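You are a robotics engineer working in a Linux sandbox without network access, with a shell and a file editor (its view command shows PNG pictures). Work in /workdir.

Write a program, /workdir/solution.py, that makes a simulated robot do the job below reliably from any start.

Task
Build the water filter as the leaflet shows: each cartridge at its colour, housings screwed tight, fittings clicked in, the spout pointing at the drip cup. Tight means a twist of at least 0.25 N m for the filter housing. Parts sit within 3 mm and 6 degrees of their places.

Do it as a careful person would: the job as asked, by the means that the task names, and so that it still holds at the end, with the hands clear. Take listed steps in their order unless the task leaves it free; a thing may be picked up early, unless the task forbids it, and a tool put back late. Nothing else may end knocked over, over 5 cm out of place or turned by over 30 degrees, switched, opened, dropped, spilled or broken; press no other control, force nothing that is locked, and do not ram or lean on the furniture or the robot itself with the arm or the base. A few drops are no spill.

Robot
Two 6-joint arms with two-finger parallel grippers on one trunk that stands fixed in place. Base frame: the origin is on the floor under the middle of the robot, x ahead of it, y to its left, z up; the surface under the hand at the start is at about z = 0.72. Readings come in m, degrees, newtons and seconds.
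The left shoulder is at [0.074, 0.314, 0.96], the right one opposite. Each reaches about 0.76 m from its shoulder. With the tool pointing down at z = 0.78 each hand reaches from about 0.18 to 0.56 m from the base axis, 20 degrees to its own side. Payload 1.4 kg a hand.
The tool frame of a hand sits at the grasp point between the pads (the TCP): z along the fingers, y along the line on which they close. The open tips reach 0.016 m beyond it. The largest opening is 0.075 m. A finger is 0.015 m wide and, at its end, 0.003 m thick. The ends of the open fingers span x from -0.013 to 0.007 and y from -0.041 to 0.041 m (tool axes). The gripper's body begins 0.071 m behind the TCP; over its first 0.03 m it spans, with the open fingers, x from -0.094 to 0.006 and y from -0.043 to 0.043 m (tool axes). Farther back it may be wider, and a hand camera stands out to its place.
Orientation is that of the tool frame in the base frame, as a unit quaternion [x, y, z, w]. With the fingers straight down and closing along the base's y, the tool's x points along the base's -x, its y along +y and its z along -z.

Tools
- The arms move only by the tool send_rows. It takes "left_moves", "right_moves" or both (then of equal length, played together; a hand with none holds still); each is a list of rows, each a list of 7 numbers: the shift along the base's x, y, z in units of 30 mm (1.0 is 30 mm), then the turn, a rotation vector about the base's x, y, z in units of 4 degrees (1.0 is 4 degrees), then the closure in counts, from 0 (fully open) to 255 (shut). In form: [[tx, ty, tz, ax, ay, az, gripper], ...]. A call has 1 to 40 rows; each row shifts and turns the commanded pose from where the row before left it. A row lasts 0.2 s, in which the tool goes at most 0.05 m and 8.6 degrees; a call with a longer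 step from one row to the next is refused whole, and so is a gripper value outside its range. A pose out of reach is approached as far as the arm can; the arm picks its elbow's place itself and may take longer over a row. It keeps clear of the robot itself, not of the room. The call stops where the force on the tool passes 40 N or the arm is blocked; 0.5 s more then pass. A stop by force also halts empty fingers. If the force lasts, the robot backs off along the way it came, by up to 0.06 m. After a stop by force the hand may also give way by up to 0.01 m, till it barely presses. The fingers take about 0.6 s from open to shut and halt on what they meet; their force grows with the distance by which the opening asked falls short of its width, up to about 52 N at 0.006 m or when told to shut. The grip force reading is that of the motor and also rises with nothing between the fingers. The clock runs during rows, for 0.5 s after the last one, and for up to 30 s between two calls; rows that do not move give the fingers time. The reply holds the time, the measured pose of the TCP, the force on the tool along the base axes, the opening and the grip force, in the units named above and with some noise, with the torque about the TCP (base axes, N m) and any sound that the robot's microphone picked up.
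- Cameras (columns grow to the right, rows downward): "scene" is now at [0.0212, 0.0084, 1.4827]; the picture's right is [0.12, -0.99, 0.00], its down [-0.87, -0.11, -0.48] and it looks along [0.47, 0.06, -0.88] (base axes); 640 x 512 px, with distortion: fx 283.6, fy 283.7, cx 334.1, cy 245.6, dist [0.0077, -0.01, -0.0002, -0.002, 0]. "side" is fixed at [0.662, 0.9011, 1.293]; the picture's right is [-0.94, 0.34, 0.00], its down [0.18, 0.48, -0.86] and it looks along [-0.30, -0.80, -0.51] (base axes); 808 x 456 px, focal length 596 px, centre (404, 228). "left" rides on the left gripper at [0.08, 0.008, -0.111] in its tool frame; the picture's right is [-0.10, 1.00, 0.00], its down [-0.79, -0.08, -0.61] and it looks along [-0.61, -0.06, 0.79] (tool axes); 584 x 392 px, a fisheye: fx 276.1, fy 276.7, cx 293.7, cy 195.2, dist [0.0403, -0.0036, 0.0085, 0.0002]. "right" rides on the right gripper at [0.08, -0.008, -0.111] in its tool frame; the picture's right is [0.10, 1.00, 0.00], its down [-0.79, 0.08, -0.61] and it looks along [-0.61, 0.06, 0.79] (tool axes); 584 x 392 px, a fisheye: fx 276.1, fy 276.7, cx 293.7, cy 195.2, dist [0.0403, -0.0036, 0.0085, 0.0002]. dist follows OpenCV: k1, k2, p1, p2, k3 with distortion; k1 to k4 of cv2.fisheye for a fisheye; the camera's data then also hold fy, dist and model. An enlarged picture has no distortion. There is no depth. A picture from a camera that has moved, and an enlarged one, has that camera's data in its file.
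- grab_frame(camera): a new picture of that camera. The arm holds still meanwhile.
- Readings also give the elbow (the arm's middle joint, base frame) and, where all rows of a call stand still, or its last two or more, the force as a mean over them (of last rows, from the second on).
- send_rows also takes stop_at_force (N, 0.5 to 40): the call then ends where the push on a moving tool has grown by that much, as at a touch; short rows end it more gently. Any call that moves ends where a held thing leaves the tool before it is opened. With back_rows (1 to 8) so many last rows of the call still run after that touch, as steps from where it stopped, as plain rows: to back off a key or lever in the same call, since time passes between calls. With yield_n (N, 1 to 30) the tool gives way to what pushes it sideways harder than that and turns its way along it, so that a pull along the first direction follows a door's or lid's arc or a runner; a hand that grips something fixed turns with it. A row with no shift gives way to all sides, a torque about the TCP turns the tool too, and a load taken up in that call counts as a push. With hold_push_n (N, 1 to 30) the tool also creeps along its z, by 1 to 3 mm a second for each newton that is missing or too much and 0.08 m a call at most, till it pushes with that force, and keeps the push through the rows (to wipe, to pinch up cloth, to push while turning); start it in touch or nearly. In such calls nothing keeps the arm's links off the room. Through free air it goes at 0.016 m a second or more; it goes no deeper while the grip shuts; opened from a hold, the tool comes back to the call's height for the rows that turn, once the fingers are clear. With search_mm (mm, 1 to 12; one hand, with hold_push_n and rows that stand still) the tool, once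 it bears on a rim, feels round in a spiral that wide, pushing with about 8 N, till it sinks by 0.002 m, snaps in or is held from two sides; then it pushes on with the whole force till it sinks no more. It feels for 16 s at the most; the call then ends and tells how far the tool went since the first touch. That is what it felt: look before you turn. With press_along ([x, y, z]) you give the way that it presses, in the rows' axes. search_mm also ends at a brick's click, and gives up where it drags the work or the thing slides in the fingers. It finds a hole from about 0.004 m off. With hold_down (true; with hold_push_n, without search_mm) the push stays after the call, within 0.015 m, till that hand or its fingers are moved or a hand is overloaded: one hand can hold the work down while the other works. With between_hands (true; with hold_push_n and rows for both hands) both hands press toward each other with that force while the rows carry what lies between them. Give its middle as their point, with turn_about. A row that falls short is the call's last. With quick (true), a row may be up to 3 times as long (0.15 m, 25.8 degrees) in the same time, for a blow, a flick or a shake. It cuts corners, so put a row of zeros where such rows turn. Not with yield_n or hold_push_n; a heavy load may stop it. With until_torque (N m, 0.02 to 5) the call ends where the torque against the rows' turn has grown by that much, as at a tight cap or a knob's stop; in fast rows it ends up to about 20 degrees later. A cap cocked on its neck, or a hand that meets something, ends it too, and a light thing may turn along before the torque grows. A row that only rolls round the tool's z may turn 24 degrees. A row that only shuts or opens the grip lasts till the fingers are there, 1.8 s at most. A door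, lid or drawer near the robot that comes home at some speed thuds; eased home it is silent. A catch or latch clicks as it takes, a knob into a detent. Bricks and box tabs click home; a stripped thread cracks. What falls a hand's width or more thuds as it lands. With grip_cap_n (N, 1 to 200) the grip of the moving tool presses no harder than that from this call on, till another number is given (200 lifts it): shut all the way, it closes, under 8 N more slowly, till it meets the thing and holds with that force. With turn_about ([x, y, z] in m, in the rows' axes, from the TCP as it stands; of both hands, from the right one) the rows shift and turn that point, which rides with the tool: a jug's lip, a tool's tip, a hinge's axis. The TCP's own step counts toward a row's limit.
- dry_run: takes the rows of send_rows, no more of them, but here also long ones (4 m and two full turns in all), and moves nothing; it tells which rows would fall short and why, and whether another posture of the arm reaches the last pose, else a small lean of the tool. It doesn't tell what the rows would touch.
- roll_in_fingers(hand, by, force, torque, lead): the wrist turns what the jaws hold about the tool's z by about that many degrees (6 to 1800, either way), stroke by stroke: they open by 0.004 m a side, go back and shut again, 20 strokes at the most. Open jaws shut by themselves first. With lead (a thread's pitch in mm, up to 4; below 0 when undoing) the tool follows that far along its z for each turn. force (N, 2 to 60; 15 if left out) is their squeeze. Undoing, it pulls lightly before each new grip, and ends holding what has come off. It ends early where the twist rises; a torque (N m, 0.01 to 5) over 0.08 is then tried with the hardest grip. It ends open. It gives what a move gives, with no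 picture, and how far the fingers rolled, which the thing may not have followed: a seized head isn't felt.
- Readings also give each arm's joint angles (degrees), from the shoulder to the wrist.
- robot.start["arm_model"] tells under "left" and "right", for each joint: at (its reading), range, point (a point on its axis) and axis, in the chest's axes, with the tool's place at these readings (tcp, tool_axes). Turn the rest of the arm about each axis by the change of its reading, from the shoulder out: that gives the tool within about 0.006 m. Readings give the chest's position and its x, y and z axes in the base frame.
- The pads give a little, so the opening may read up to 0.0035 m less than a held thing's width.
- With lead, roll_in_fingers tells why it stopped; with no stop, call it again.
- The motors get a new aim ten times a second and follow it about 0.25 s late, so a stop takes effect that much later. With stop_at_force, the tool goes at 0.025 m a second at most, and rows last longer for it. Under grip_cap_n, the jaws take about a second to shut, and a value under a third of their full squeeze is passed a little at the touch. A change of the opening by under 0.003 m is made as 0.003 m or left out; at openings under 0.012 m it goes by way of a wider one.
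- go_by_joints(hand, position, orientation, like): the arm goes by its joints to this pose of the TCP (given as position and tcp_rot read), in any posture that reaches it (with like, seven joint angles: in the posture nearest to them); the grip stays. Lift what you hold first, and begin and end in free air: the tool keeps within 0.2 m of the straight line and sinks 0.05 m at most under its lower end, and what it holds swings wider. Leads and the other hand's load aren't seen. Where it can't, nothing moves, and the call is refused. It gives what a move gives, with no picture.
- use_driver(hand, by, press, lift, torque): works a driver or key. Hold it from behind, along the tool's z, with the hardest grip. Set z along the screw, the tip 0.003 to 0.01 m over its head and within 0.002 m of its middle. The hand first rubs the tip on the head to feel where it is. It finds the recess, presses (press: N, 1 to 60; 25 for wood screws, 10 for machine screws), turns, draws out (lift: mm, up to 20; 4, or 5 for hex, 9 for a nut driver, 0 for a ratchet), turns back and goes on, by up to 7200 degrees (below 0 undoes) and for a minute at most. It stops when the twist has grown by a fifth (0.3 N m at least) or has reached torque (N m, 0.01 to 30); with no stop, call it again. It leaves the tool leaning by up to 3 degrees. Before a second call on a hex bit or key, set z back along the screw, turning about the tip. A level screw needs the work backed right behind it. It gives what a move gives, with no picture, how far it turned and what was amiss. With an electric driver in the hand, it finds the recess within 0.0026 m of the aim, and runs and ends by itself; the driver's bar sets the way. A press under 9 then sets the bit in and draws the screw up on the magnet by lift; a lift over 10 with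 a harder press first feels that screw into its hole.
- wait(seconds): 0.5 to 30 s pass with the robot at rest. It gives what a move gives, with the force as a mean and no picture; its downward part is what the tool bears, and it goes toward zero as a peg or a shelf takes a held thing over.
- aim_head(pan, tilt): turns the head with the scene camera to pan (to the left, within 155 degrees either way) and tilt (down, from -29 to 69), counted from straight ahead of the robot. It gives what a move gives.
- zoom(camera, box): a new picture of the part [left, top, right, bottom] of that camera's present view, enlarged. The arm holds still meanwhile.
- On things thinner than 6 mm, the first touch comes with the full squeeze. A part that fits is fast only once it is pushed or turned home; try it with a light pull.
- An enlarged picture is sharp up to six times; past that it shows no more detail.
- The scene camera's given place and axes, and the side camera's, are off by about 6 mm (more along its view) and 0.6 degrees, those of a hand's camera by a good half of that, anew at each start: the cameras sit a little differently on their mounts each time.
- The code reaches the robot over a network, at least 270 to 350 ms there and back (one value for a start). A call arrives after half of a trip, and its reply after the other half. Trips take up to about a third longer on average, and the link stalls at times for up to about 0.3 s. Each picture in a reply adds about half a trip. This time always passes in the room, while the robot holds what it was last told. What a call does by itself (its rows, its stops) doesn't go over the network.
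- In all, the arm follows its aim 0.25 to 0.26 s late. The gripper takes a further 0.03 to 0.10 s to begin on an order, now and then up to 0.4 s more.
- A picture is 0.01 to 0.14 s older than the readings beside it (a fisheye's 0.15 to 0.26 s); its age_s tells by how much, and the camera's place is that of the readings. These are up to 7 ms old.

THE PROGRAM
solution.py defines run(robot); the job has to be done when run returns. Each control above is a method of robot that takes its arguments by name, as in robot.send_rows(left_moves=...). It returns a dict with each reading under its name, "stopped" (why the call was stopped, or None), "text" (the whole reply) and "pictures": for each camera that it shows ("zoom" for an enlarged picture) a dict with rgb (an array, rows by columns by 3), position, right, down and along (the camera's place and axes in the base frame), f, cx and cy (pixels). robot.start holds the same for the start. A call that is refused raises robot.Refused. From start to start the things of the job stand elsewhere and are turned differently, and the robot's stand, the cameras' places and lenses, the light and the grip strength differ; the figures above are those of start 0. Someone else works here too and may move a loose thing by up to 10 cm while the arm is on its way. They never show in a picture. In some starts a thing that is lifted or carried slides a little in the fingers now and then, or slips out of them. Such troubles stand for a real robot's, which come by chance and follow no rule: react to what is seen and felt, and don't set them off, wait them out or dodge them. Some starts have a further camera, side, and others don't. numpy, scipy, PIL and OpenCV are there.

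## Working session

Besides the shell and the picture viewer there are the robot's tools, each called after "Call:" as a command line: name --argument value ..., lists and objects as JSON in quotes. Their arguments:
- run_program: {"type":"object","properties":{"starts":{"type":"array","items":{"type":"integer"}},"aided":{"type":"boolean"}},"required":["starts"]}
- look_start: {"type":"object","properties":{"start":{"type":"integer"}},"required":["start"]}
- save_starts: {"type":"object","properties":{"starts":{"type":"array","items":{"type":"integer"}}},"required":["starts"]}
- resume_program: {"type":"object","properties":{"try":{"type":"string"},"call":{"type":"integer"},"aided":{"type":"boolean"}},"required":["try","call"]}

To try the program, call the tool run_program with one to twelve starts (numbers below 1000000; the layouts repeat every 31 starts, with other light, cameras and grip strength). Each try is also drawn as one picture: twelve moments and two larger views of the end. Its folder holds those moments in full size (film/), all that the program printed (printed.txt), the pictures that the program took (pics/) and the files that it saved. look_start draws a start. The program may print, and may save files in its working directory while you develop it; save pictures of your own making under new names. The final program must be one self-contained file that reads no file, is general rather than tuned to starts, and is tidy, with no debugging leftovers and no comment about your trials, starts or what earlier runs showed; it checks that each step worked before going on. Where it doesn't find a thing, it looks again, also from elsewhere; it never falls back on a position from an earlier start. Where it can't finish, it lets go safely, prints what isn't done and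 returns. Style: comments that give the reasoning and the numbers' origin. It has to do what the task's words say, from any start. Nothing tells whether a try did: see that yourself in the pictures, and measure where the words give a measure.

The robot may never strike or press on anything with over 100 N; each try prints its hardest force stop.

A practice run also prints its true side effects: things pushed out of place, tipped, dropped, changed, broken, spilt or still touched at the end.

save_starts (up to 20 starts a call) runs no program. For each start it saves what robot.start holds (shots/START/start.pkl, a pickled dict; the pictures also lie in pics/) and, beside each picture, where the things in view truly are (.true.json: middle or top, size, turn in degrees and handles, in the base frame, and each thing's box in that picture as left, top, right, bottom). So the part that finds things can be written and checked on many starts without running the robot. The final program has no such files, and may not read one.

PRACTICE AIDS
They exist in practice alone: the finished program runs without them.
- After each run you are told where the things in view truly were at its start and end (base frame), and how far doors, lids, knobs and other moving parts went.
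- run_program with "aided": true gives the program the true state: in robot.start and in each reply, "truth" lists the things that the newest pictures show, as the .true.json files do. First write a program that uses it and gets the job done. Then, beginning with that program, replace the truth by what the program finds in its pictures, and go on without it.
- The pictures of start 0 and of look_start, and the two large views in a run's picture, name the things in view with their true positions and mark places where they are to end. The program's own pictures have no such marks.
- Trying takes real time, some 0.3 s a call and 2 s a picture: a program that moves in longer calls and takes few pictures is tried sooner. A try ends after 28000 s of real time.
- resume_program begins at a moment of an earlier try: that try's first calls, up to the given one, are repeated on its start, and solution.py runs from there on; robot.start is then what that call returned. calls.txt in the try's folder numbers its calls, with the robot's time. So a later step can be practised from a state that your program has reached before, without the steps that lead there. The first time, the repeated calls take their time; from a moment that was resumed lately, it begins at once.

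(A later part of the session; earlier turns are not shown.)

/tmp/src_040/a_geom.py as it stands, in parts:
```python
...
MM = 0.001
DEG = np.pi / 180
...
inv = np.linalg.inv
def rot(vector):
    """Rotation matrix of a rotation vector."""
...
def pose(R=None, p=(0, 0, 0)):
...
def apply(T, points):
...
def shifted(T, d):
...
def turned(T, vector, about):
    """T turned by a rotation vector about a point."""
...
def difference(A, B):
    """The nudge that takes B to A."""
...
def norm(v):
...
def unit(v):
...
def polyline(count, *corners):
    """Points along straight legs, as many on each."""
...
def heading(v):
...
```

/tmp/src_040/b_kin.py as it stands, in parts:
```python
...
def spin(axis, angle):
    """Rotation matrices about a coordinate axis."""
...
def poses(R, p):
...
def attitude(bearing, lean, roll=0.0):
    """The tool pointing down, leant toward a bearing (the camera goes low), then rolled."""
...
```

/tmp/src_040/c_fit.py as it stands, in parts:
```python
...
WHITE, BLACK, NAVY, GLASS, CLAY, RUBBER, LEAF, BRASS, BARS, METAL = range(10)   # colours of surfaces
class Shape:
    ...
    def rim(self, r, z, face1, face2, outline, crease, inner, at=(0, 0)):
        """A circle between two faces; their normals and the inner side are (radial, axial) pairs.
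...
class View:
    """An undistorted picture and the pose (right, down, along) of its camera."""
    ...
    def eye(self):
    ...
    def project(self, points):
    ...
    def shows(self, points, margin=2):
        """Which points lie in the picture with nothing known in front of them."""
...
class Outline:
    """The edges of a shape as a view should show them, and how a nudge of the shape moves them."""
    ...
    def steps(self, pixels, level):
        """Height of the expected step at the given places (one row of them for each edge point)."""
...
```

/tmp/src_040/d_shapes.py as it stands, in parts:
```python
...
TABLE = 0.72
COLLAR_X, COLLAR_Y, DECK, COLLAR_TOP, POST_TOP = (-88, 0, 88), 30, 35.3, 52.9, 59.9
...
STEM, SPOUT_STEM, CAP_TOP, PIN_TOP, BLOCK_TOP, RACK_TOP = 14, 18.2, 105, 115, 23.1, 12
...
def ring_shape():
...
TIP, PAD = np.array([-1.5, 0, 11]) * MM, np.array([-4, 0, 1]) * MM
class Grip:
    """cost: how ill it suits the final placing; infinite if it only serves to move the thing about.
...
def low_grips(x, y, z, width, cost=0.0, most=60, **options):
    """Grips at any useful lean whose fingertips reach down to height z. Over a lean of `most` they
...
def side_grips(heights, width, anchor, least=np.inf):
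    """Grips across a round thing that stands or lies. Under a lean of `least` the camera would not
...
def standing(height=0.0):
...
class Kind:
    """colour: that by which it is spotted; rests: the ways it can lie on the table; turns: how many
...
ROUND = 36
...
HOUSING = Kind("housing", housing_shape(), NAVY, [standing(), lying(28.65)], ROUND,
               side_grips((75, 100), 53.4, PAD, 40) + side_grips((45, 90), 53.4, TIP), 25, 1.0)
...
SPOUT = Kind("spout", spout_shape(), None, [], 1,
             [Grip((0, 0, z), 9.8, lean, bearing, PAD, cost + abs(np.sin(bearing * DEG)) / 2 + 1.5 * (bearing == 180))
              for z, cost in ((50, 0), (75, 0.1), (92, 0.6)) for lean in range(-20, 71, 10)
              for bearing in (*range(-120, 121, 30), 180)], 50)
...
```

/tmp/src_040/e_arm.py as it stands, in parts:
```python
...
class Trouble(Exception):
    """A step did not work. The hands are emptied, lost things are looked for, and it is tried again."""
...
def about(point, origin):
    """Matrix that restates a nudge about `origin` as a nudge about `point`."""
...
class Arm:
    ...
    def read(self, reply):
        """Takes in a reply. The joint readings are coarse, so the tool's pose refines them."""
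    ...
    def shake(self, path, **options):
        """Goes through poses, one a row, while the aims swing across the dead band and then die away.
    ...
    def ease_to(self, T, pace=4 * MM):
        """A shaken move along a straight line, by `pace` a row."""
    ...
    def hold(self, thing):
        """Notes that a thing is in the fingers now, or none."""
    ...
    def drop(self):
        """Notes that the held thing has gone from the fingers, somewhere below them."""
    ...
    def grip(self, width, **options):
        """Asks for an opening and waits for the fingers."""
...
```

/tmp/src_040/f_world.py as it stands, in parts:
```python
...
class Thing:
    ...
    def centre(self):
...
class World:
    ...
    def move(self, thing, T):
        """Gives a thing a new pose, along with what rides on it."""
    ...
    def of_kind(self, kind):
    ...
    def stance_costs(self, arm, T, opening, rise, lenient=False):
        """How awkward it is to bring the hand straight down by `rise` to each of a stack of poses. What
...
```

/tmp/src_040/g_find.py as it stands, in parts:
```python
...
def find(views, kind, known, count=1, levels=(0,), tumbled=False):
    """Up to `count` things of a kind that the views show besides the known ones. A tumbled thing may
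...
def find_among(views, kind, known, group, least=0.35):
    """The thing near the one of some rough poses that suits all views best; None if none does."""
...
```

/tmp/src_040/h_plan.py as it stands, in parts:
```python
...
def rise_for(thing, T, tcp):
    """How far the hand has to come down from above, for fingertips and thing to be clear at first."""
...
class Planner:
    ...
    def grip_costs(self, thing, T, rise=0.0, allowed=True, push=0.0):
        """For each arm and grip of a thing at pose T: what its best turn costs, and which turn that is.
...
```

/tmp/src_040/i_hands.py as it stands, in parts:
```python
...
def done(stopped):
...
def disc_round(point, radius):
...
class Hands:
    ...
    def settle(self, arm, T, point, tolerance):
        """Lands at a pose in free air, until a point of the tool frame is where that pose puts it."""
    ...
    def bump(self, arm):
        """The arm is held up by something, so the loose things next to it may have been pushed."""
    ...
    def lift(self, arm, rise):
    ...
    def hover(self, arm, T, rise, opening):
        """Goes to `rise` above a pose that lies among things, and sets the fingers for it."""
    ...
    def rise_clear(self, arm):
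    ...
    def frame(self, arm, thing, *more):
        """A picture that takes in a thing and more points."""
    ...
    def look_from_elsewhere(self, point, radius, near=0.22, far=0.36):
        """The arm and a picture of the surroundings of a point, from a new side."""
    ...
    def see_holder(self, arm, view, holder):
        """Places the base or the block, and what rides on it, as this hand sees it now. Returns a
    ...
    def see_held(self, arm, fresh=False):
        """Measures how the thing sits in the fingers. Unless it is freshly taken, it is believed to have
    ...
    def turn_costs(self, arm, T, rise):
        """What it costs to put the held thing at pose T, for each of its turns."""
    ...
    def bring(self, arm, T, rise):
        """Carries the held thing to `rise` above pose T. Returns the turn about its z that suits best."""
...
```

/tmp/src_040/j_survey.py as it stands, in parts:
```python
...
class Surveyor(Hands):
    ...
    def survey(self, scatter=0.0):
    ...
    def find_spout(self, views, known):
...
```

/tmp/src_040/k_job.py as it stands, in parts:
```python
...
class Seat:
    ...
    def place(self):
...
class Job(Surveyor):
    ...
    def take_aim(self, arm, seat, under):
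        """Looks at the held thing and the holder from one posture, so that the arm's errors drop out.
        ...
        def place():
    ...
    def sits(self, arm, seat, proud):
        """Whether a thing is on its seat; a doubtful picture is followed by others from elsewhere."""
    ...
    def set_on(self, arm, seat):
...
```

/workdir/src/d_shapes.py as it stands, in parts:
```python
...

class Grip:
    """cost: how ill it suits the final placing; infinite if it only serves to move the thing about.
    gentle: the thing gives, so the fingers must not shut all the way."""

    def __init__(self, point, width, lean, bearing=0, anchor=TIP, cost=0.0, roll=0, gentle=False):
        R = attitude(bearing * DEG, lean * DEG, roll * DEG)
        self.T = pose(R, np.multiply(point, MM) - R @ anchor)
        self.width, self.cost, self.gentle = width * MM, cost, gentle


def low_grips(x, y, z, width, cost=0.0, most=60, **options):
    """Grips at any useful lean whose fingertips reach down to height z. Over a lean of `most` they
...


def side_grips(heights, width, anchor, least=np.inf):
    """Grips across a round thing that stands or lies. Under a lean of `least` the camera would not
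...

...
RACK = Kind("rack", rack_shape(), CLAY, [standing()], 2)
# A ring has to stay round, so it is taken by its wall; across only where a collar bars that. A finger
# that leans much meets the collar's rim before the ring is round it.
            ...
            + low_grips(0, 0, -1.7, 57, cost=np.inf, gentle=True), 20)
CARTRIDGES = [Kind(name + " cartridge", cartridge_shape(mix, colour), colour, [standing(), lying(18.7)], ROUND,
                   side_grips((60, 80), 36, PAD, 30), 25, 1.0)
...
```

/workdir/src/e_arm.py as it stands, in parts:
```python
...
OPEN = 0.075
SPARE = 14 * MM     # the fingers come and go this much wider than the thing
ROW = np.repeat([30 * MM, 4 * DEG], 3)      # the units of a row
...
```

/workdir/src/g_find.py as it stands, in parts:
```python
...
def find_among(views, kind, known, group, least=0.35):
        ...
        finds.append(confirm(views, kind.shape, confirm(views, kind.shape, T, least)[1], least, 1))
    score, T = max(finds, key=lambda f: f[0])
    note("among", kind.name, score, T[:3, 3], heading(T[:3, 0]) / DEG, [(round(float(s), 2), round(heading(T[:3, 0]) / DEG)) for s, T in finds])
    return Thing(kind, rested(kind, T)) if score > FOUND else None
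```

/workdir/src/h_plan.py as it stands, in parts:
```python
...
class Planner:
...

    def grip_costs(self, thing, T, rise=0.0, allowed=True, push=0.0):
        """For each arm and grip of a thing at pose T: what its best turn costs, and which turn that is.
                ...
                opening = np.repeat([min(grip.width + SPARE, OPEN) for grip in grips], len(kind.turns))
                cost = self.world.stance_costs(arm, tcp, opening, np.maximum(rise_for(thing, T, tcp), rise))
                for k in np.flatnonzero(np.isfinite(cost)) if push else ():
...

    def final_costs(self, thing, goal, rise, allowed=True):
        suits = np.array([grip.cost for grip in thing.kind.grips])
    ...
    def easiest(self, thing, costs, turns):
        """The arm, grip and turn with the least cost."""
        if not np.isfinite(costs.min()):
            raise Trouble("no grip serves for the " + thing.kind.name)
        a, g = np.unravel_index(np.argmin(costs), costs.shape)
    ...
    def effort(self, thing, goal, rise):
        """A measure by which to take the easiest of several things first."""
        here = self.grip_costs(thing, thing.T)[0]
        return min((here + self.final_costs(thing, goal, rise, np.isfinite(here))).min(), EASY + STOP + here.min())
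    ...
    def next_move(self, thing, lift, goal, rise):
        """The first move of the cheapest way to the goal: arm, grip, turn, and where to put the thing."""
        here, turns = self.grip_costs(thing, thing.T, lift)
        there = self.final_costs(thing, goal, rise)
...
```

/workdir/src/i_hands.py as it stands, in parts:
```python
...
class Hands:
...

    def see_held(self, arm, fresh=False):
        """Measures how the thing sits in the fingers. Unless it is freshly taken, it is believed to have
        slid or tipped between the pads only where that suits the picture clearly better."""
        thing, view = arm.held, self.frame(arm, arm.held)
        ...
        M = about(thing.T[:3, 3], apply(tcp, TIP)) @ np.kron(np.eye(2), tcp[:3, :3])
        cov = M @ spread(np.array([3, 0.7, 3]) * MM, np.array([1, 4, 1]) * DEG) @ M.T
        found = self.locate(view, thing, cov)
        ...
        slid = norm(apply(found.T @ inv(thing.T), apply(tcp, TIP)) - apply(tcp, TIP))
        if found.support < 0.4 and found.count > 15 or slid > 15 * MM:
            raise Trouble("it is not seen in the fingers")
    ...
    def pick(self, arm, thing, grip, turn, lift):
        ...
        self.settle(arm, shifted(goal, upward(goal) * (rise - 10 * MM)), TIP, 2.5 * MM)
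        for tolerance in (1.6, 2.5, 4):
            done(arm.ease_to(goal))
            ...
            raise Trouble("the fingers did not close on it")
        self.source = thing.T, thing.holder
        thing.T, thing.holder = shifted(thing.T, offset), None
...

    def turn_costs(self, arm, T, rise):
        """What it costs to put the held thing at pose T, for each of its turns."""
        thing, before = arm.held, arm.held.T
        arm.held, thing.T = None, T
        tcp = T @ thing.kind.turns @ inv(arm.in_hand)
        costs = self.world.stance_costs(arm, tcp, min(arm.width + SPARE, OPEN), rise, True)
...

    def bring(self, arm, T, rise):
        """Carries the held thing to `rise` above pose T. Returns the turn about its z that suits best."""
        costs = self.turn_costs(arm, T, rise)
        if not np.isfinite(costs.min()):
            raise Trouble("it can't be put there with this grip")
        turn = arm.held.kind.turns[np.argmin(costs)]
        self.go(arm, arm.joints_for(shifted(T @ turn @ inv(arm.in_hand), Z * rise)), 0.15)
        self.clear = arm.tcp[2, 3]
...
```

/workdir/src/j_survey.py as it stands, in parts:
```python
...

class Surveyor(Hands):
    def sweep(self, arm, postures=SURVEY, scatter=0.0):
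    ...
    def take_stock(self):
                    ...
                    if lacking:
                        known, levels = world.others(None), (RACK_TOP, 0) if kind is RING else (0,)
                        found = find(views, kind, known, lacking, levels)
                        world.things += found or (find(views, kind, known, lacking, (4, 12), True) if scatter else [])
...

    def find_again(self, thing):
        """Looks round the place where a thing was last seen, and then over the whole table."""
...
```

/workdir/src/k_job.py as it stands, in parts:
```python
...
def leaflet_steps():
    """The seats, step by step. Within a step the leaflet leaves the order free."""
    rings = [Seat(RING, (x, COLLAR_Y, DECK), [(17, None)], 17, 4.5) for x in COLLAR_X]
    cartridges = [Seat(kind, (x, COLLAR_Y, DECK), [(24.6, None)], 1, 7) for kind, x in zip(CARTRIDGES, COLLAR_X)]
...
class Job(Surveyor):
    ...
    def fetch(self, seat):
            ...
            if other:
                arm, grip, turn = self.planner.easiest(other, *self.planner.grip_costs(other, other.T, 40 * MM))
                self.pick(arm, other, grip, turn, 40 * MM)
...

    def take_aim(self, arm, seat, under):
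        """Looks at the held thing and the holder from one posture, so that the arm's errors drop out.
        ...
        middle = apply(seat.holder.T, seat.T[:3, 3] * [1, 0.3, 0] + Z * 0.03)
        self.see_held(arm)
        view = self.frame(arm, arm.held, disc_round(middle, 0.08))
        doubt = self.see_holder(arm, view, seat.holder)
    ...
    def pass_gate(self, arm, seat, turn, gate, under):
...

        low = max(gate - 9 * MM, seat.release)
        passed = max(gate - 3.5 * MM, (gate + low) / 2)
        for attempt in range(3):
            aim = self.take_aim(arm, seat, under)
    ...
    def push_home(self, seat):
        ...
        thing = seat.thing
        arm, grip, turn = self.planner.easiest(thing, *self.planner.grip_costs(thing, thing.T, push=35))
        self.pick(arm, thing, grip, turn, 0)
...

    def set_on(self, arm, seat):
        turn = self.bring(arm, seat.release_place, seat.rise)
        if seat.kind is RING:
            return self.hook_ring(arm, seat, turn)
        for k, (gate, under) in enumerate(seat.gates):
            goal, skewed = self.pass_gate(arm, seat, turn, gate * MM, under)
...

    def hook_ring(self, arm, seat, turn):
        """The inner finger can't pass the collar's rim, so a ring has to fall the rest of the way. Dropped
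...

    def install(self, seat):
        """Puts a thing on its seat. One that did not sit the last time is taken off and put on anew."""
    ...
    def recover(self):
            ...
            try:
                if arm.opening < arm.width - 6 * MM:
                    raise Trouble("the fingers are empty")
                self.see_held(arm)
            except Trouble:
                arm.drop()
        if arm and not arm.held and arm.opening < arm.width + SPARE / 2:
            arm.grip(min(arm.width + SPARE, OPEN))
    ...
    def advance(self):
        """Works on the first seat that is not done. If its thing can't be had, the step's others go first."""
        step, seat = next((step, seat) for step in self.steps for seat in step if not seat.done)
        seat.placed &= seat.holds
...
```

```bash
cd /workdir; grep -E "find knob|among table" runs/040_start25/notes.txt | cut -c1-120; cat > dev/x33.py <<'E'
"x33.py RUN CK KINDNAME : crops of the survey views round a thing"
import sys;sys.path[:0]=['/workdir/dev']
from off import *
job=restore(None,sys.argv[1]+'/ck/'+sys.argv[2]+'.pkl');k=[t for t in job.world.things if t.kind.name==sys.argv[3]][0]
ims=[]
for f in sorted(glob.glob('/workdir/runs/'+sys.argv[1]+'/survey_*.pkl'))[:1]:
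  for r in pickle.load(open(f,'rb')):
    v=View(r['pic'],r['T'])
    if not v.shows(k.centre[None])[0]: continue
    c=v.project(k.centre[None])[0];im=v.rgb[...,::-1].copy();S=4;h=45
    M=np.array([[S,0,S*(h-c[0])],[0,S,S*(h-c[1])]]);im=cv2.warpAffine(im,M,(2*h*S,2*h*S),flags=cv2.INTER_CUBIC)
    o=Outline(v,k.shape,k.T,most=1000)
    for u in (o.pixels if o.count else []): cv2.circle(im,tuple((M@[*u,1]).astype(int).tolist()),1,(0,255,0),-1)
    ims.append(im)
cv2.imwrite('/workdir/pics/s.png',np.hstack(ims[:5]));print(len(ims))
E
python3 dev/x33.py 040_start25 0686 knob
```

```text
#79 122s find knob 0.43 [ 0.4  -0.46  0.73] [ 0.49 -0.86  0.11]
#79 122s find knob 0.55 [ 0.41 -0.47  0.73] [-0.01 -0.06  1.  ]
#79 122s find knob 0.7 [ 0.4  -0.46  0.73] [-0.99  0.11  0.01]
#79 122s find knob 0.77 [ 0.4  -0.47  0.73] [-0.07  0.99 -0.08]
#79 122s find knob 0.69 [ 0.4  -0.46  0.73] [-0.99  0.11  0.01]
#79 122s find knob 0.65 [ 0.4  -0.47  0.73] [-0.03  0.05  1.  ]
#79 122s among table 0.79 [ 0.22 -0.48  0.73] 0.46 [(0.79, 1), (0.77, 0), (0.79, 1), (0.66, 1), (0.63, 1), (0.63, 1), (0
3
```

View /workdir/pics/s.png

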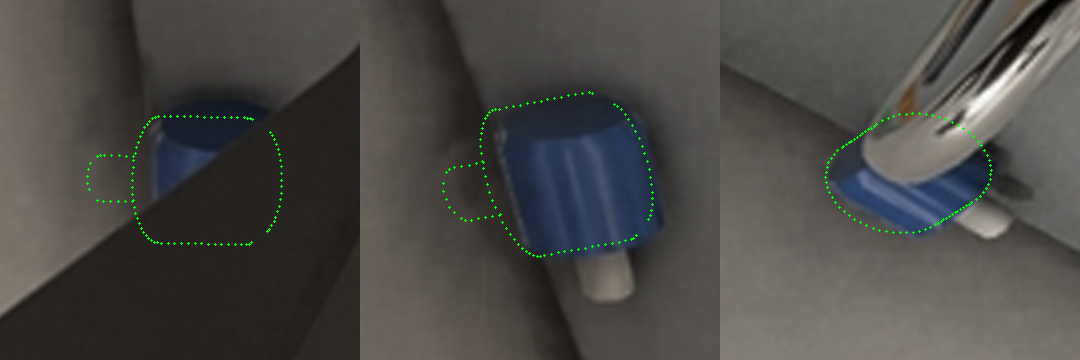

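```bash
cd /workdir; python3 - <<'E'
import glob,collections
d=collections.defaultdict(list)
for f in glob.glob('runs/035_start*/notes.txt')+glob.glob('runs/040_start*/notes.txt'):
    k=None
    for l in open(f):
        w=l.split()
        if len(w)>3 and w[2]=='PLAN': k=w[3]+(w[4] if w[3] in('drip',) else '')
        if len(w)>3 and w[2]=='grip': d[k].append(float(w[3]))
for k,v in d.items():
    c=collections.Counter(round(x) for x in v);print(k,sorted(c.items()))
E
grep -n "TIP\b.*=\|PAD\b.*=" src/*.py | head -3; grep -n -A8 "^def attitude\|^def turned\|^def polyline" src/*.py | cut -d- -f3-
```

```text
seal [(0, 7), (2, 2), (3, 46), (4, 26), (7, 1), (8, 2), (55, 1), (56, 21), (57, 9)]
ceramic [(36, 17), (37, 2)]
carbon [(36, 18)]
sediment [(36, 18)]
spacer [(44, 33), (45, 21)]
housing [(53, 25), (54, 46)]
dripcup [(2, 16), (3, 7)]
dripgrid [(5, 6), (17, 12), (18, 5)]
inlet [(8, 2), (13, 1), (18, 3), (19, 23), (51, 6)]
knob [(8, 1), (26, 13), (27, 14), (35, 5)]
spout [(8, 15), (9, 4)]
src/d_shapes.py:221:TIP, PAD = np.array([-1.5, 0, 11]) * MM, np.array([-4, 0, 1]) * MM
src/d_shapes.py:228:    def __init__(self, point, width, lean, bearing=0, anchor=TIP, cost=0.0, roll=0, gentle=False):
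src/d_shapes.py:308:             [Grip((0, 0, z), 9.8, lean, bearing, PAD, cost + abs(np.sin(bearing * DEG)) / 2 + 1.5 * (bearing == 180))
src/a_geom.py:38:def turned(T, vector, about):
    """T turned by a rotation vector about a point."""
    R = rot(vector)
    return pose(R @ T[:3, :3], about + R @ (T[:3, 3] - about))


def nudged(T, d):
    """T shifted by d[:3] and turned about its own origin by d[3:]."""
    return pose(rot(d[3:]) @ T[:3, :3], T[:3, 3] + d[:3])

src/a_geom.py:73:def polyline(count, *corners):
    """Points along straight legs, as many on each."""
    along = np.linspace(0, len(corners) - 1, count + 1)[1:]
    return np.stack([np.interp(along, range(len(corners)), column) for column in zip(*corners)], 1)


def heading(v):
    return float(np.arctan2(v[1], v[0]))


src/b_kin.py:94:def attitude(bearing, lean, roll=0.0):
    """The tool pointing down, leant toward a bearing (the camera goes low), then rolled."""
    return spin(2, bearing) @ spin(1, np.pi / 2 - np.asarray(lean)) @ TOOL @ spin(2, roll)
```

```bash
cd /workdir; ./e <<'E'
# shapes
between('d','def low_grips(','def side_grips(','''def low_grips(x, y, z, width, cost=0.0, most=60, bearing=0):
    """Grips at any useful lean whose fingertips reach down to height z. Over a lean of `most` they
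    suit the final placing less and less."""
    return [Grip((x, y, z + 5 * np.cos(lean * DEG) + 6 * abs(np.sin(lean * DEG))), width, lean, bearing,
                 cost=cost + (max(lean - most, 0) / 8) ** 2) for lean in range(-20, 61, 10)]


''')
between('d','class Grip:','def low_grips(','''class Grip:
    """cost: how ill it suits the final placing; infinite if it only serves to move the thing about."""

    def __init__(self, point, width, lean, bearing=0, anchor=TIP, cost=0.0, roll=0):
        R = attitude(bearing * DEG, lean * DEG, roll * DEG)
        self.T = pose(R, np.multiply(point, MM) - R @ anchor)
        self.width, self.cost = width * MM, cost


''')
between('d','# A ring has to stay round','CARTRIDGES = ','''# A ring has to stay round, so it is taken by its wall. A finger that leans much meets the collar's rim
# before the ring is round it.
RING = Kind("seal ring", ring_shape(), RUBBER, [standing()], ROUND,
            low_grips(0, 26.5, 0, 4.1, most=20) + low_grips(0, -26.5, 0, 4.1, most=20), 20)
''')
# planner
sub('h','def grip_costs(self, thing, T, rise=0.0, allowed=True, push=0.0):','def grip_costs(self, thing, T, rise=0.0, allowed=True, push=0.0, lenient=False):')
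sub('h','np.maximum(rise_for(thing, T, tcp), rise))','np.maximum(rise_for(thing, T, tcp), rise), lenient)')
sub('h','''    def final_costs(''','''    def taking_costs(self, thing, rise=0.0, push=0.0):
        """The same for a thing where it is. If it is hemmed in, the margins are given up."""
        for lenient in (False, True):
            costs, turns = self.grip_costs(thing, thing.T, rise, push=push, lenient=lenient)
            if np.isfinite(costs).any():
                break
        return costs, turns

    def final_costs(''')
sub('h','''        """The arm, grip and turn with the least cost."""
        if not np.isfinite(costs.min()):
''','''        """The arm, grip and turn with the least cost. If there is none, the thing wants a closer look."""
        if not np.isfinite(costs.min()):
            thing.lost = True
''')
sub('h','here = self.grip_costs(thing, thing.T)[0]','here = self.taking_costs(thing)[0]')
sub('h','here, turns = self.grip_costs(thing, thing.T, lift)','here, turns = self.taking_costs(thing, lift)')
# hands
between('i','        for tolerance in (1.6, 2.5, 4):','        self.source = thing.T','''        for tolerance in np.array([1.6, 2.4, 3.2, 4, 4]) * MM:      # far out, each landing is a new draw
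            done(arm.ease_to(goal))
            miss = norm(apply(arm.tcp, TIP) - apply(goal, TIP))
            note("down", (apply(arm.tcp, TIP) - apply(goal, TIP)) / MM)
            if not tolerance < miss < 10 * MM:
                break
        if miss > 4 * MM:
            self.bump(arm)
        arm.grip(0, grip_cap_n=thing.kind.squeeze)
        note("grip", arm.opening / MM, arm.squeeze, difference(arm.tcp, goal))
        if not max(grip.width - 4 * MM, SHUT) < arm.opening < grip.width + 3 * MM:      # the pads give by 3.5 mm
            thing.lost = True
            raise Trouble("the fingers did not close on it")
''')
sub('e','''SPARE = 14''','''SHUT = 1 * MM       # under this opening there is nothing between the fingers
SPARE = 14''')
sub('i','def see_held(self, arm, fresh=False):','def see_held(self, arm, fresh=False, bend=1):')
sub('i','''suits the picture clearly better."""''','''suits the picture clearly better. bend: by how
        many degrees it may have turned out of the plane of the pads."""''')
sub('i','np.array([1, 4, 1]) * DEG','np.array([bend, 4, 1]) * DEG')
sub('i','found.count > 15 or slid > 15 * MM:','found.count > 15 or slid > (30 if found.support > 0.8 else 15) * MM:')
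sub('i','''    def turn_costs(self, arm, T, rise):
        """What it costs to put the held thing at pose T, for each of its turns."""''','''    def turn_costs(self, arm, T, rise, tilt=np.eye(4)):
        """What it costs to put the held thing at pose T, for each of its turns. The tool may be wanted
        tilted from there."""''')
sub('i','tcp = T @ thing.kind.turns @ inv(arm.in_hand)','tcp = T @ thing.kind.turns @ inv(arm.in_hand) @ tilt')
sub('i','def bring(self, arm, T, rise):','def bring(self, arm, T, rise, tilt=np.eye(4)):')
sub('i','costs = self.turn_costs(arm, T, rise)\n','costs = self.turn_costs(arm, T, rise, tilt)\n')
sub('i','shifted(T @ turn @ inv(arm.in_hand), Z * rise)), 0.15)','shifted(T @ turn @ inv(arm.in_hand) @ tilt, Z * rise)), 0.15)')
# survey
between('j','    def find_again(',None,'''    def likely_poses(self, thing):
        """Where a thing may be if it was only hidden, was never lifted or, if a ring, has fallen round a collar."""
        places = [thing.T] + [self.source[0]] * bool(self.source) if self.source else [thing.T]
        if thing.kind is RING:
            places += [self.base.T @ pose(rot(tilt * DEG * spin(2, way * DEG) @ X), np.array([x, COLLAR_Y, DECK + z]) * MM)
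                       for x in COLLAR_X for tilt, z in ((0, 0), (15, 9), (23, 11)) for way in range(0, tilt and 359 or 1, 30)]
        others = [t for t in self.world.of_kind(thing.kind) if t is not thing]
        return [T for T in places if all(norm((T - t.T)[:3, 3]) > 20 * MM for t in others)]

    def find_again(self, thing):
        """Looks round the place where a thing was last seen, and then over the whole table."""
        views, spot, kind = [], np.r_[thing.centre[:2], TABLE + 0.02], thing.kind
        for stage in range(5):
            if stage < 3:
                views += [self.look_from_elsewhere(spot, 0.17)[1] for _ in range(2 - min(stage, 1))]
            else:
                views += self.survey(stage - 3)
            known = [t for t in self.world.others(thing) if t.holder is not thing and not t.lost]
            found = self.find_spout(views, known) if kind is SPOUT else find(views, kind, known, 1, levels_of(kind))
            found = found or [t for t in [find_among(views, kind, known, self.likely_poses(thing))] if t]
            if not found and kind is not SPOUT:
                found = find(views, kind, known, 1, (6, 20, 36, 50), True)
            if found:
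                self.world.move(thing, min(found[0].T @ kind.turns, key=lambda T: norm(difference(T, thing.T)[3:])))
                thing.holder = found[0].holder or (thing.holder if norm(thing.centre[:2] - spot[:2]) < 5 * MM else None)
                thing.lost = False
                return
        raise Trouble("the %s is not found" % kind.name)
''')
sub('j','''places = [thing.T] + [self.source[0]] * bool(self.source) if self.source else [thing.T]
        if thing.kind is RING:
            places += [self.base.T @ pose(rot(tilt * DEG * spin(2, way * DEG) @ X), np.array([x, COLLAR_Y, DECK + z]) * MM)
                       for x in COLLAR_X for tilt, z in ((0, 0), (15, 9), (23, 11)) for way in range(0, tilt and 359 or 1, 30)]
''','''places = [thing.T, self.source[0]] if self.source else [thing.T]
        if thing.kind is RING:
            lies = [standing()] + [pose(spin(2, way * DEG) @ spin(0, tilt * DEG), Z * height * MM)
                                   for tilt, height in ((15, 9), (23, 11)) for way in range(0, 360, 30)]
            places += [self.base.T @ shifted(T, np.array([x, COLLAR_Y, DECK]) * MM) for x in COLLAR_X for T in lies]
''')
sub('j','''                        known, levels = world.others(None), (RACK_TOP, 0) if kind is RING else (0,)
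                        found = find(views, kind, known, lacking, levels)''','''                        known = world.others(None)
                        found = find(views, kind, known, lacking, levels_of(kind))''')
sub('j','''class Surveyor(''','''def levels_of(kind):
    return (RACK_TOP, 0) if kind is RING else (0,)


class Surveyor(''')
sub('g','''    score, T = max(finds, key=lambda f: f[0])
    note("among"''','''    score, T = max(finds, key=lambda f: f[0], default=(0, np.eye(4)))
    note("among"''')
# job
sub('k','[(17, None)], 17, 4.5)','[(17.6, None)], 17.7, 4.5)')
sub('k','*self.planner.grip_costs(other, other.T, 40 * MM))','*self.planner.taking_costs(other, 40 * MM))')
sub('k','*self.planner.grip_costs(thing, thing.T, push=35))','*self.planner.taking_costs(thing, push=35))')
sub('k','''        low = max(gate - 9 * MM, seat.release)
        passed = max(gate - 3.5 * MM, (gate + low) / 2)
''','''        blur = 3 * MM * (seat.kind is SPOUT)    # its mirror finish leaves its height in doubt
        low = max(gate - 9 * MM - blur / 2, seat.release)
        passed = max(gate - 3.5 * MM - blur, (gate + low) / 2 - blur)
''')
between('k','    def set_on(','        for k, (gate, under)','''    def set_on(self, arm, seat):
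        if seat.kind is RING:
            return self.hook_ring(arm, seat)
        turn = self.bring(arm, seat.release_place, seat.rise)
''')
between('k','    def hook_ring(','    def install(','''    def hook_ring(self, arm, seat):
        """The inner finger can't pass the collar's rim, so a ring has to fall the rest of the way. One that
        catches the rim as it falls will wedge: its far half is dipped round the collar and drawn against
        it, and it is let go only when a picture shows that half under the rim."""
        def goal(up, out):
            T = seat.release_place @ turn @ inv(arm.in_hand) @ dip
            return shifted(T, (Z * up + unit((seat.place[:3, 3] - apply(T, TIP)) * [1, 1, 0]) * out) * MM)

        far = Y * np.sign(arm.in_hand[1, 3])
        dip = turned(np.eye(4), np.cross(arm.in_hand[:3, 2], far) * 8 * DEG, TIP)
        turn = self.bring(arm, seat.release_place, seat.rise, dip)
        half = spin(2, np.array([-70, 0, 70]) * DEG) @ unit(far @ arm.in_hand[:3, :3] * [1, 1, 0]) * 24.4 * MM
        for _ in range(4):
            self.take_aim(arm, seat, None)
            self.settle(arm, goal(13, 1.5), arm.in_hand[:3, 3], 1.3 * MM)
            self.take_aim(arm, seat, None)
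            path = polyline(16, (13, 1.5), (8, 1.5), (2.5, 1.5), (0, -1.5), (-1, -1.5))
            done(arm.shake([goal(up, out) for up, out in path]))
            before = inv(seat.place) @ arm.tcp @ arm.in_hand
            self.take_aim(arm, seat, None, fresh=True, bend=5)
            T = inv(seat.place) @ arm.tcp @ arm.in_hand
            note("hook", *[np.array([[*unit(T[:2, :3] @ half[1])], [*unit(T[:2, :3] @ np.cross(Z, half[1]))]]) @ x for x in (before[:2, 3] / MM, T[:2, 3] / MM, T[:2, 2] / DEG)], before[2, 3] / MM, T[2, 3] / MM, apply(T, half)[:, 2] / MM)
            if apply(T, half)[:, 2].max() < 15.5 * MM and norm(T[:2, 3]) < 2.3 * MM and T[2, 2] > np.cos(12 * DEG):
                return
            self.lift(arm, 20 * MM)
        raise Trouble("it does not go round the collar")

    def claim_ring(self, seat):
        """A ring that hangs on a collar belongs to that seat, however it got there. Unless it still rests
        on the rim, it counts as placed; in doubt, one try takes it for this and another for that."""
        for ring in self.world.of_kind(RING):
            T = inv(seat.place) @ ring.T
            if norm(T[:2, 3]) < 7 * MM:
                for other in self.seats:
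                    other.thing = None if other.thing is ring else other.thing
                high_side = T[2, 3] + 26.5 * MM * norm(T[:2, 2])
                seat.thing, ring.holder = ring, self.base
                seat.placed = high_side < (17.3 + self.planner.whim * self.draw.uniform(-4, 4)) * MM

    def press_ring(self, seat):
        """Frees a ring that is wedged round its collar. The front corner of the shut fingertips follows
        the collar's wall (radius 23 mm) down onto the ring's high side, stepping out past the rim."""
        def goal(radius, up):
            R = attitude(ways + np.pi, leans)
            corner = spin(2, ways) @ X * radius * MM + Z * up * MM
            return poses(R, seat.place[:3, 3] + corner - R @ np.array([5, 0, 16]) * MM)

        ring, arm = seat.thing, self.active
        if (ring.T - seat.place)[2, 3] > seat.proud or not arm:
            aside, leans = (v.ravel() * DEG for v in np.meshgrid(np.arange(-60, 61, 10), [0, 10, 20]))
            ways, ring.T = heading(-ring.T[:3, 2]) + aside, seat.place
            costs = {arm: self.world.stance_costs(arm, goal(25, 9), SPARE - 2 * MM, 35 * MM, True) + 3 * aside ** 2
                     + leans + self.planner.whim * self.draw.random(len(aside)) for arm in self.arms.values()}
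            arm = min(costs, key=lambda arm: costs[arm].min())
            k = np.argmin(costs[arm])
            note("press", costs[arm][k], arm.hand, aside[k] / DEG, leans[k] / DEG)
            self.hover(arm, goal(25, 9)[k], 40 * MM, 0)
            for up in (35, 27):
                self.see_holder(arm, self.frame(arm, ring, disc_round(ring.centre, 0.08)), self.base)
                self.settle(arm, goal(24.3, up)[k], TIP, 1.3 * MM)
            path = polyline(18, (24.3, 27), (24.3, 17), (25.3, 14), (23.5, 8))
            done(arm.shake([goal(*point)[k] for point in path]))
            note("pressed", (apply(arm.tcp, TIP) - apply(goal(23.5, 8)[k], TIP)) / MM)
            self.rise_clear(arm)
        seat.done = self.sits(arm, seat, seat.proud)
        if not seat.done:
            raise Trouble("it is wedged on its collar")

''')
sub('k','def take_aim(self, arm, seat, under):','def take_aim(self, arm, seat, under, **doubts):')
sub('k','''        self.see_held(arm)
        view = self.frame(arm, arm.held, disc_round(middle''','''        self.see_held(arm, **doubts)
        view = self.frame(arm, arm.held, disc_round(middle''')
between('k','''            try:
                if arm.opening < arm.width - 6''','''        if arm and not arm.held and''','''            try:
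                done(arm.opening < SHUT and "the fingers are empty")
                self.see_held(arm, fresh=True)
            except Trouble:
                if arm.opening < SHUT:
                    arm.drop()
''')
between('k','''        step, seat = next((step''','''        except Trouble:
            step.sort''','''        for seat in self.steps[0]:
            if not seat.done:
                self.claim_ring(seat)
        step, seat = next((step, seat) for step in self.steps for seat in step if not seat.done)
        seat.placed &= seat.holds
        make_fast = {RING: self.press_ring, HOUSING: self.screw}.get(seat.kind, self.push_home)
        try:
            (make_fast if seat.placed else self.install)(seat)
''')
sub('k','''            try:
                done(arm.opening < SHUT and "the fingers are empty")
                self.see_held(arm, fresh=True)
            except Trouble:
                if arm.opening < SHUT:
                    arm.drop()
''','''            if arm.opening < SHUT:
                arm.drop()
            else:
                with suppress(Trouble):
                    self.see_held(arm, fresh=True)
''')
E
grep -n "gentle" src/*.py; cat > exp_ring.py <<'E'
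def run(robot):
    robot=Spy(robot);job=restore(robot,CK[START]);Spy.calls=0
    for a in job.arms.values(): a.read(robot.start);a.hold(None)
    for s in job.seats:
        if s.kind is RING: s.release=17.7*MM
    PRE(job)
    job.persist(job.advance)
    print(open('notes.txt').read())
E
ls runs/040_start26/ck runs/040_start73/ck; grep -n "^14[2-6]\b" runs/040_start26/calls.txt | cut -c1-150; cat dev/build.py
```

```text
runs/040_start26/ck:
0000.pkl
0006.pkl
0041.pkl
0079.pkl
0102.pkl
0124.pkl
0313.pkl

runs/040_start73/ck:
0000.pkl
0006.pkl
0041.pkl
0079.pkl
0295.pkl
142:142 286.9 s send_rows
143:143 290.4 s send_rows
144:144 290.7 s zoom
145:145 294.8 s send_rows
146:146 295.8 s go_by_joints
"""build.py [experiment.py|-] : concatenates src/*.py into solution.py; with an argument adds dev hooks, else strips notes"""
import sys,glob,re,ast
parts=[]
for f in sorted(glob.glob('/workdir/src/*.py')):
    t=re.sub(r'^from [a-z]_\w+ import \*\n','',open(f).read(),flags=re.M).strip('\n')
    parts.append(t)
text='\n\n\n'.join(parts)+'\n'
if len(sys.argv)>1:
    text+='\n\n'+open('/workdir/dev/hooks.py').read()
    if sys.argv[1]!='-': text+='\n\n'+open(sys.argv[1]).read()
else:
    drop=set()
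    for n in ast.walk(ast.parse(text)):
        if isinstance(n,ast.Expr) and isinstance(n.value,ast.Call) and getattr(n.value.func,'id','')=='note':
            drop|=set(range(n.lineno-1,n.end_lineno))
    text='\n'.join(l for i,l in enumerate(text.split('\n')) if i not in drop)
compile(text,'solution.py','exec')
open('/workdir/solution.py','w').write(text)
```

```bash
cd /workdir && wc -l src/* && cat exp.py && python3 dev/build.py exp.py && python3 -m py_compile solution.py && python3 -m pyflakes solution.py 2>&1 | head -20
```

```text
    89 src/a_geom.py
    96 src/b_kin.py
   360 src/c_fit.py
   309 src/d_shapes.py
   337 src/e_arm.py
   199 src/f_world.py
   183 src/g_find.py
   128 src/h_plan.py
   270 src/i_hands.py
   178 src/j_survey.py
   468 src/k_job.py
  2617 total
LIMIT=95
SAVE_VIEWS=True
python3.13: No module named pyflakes
```

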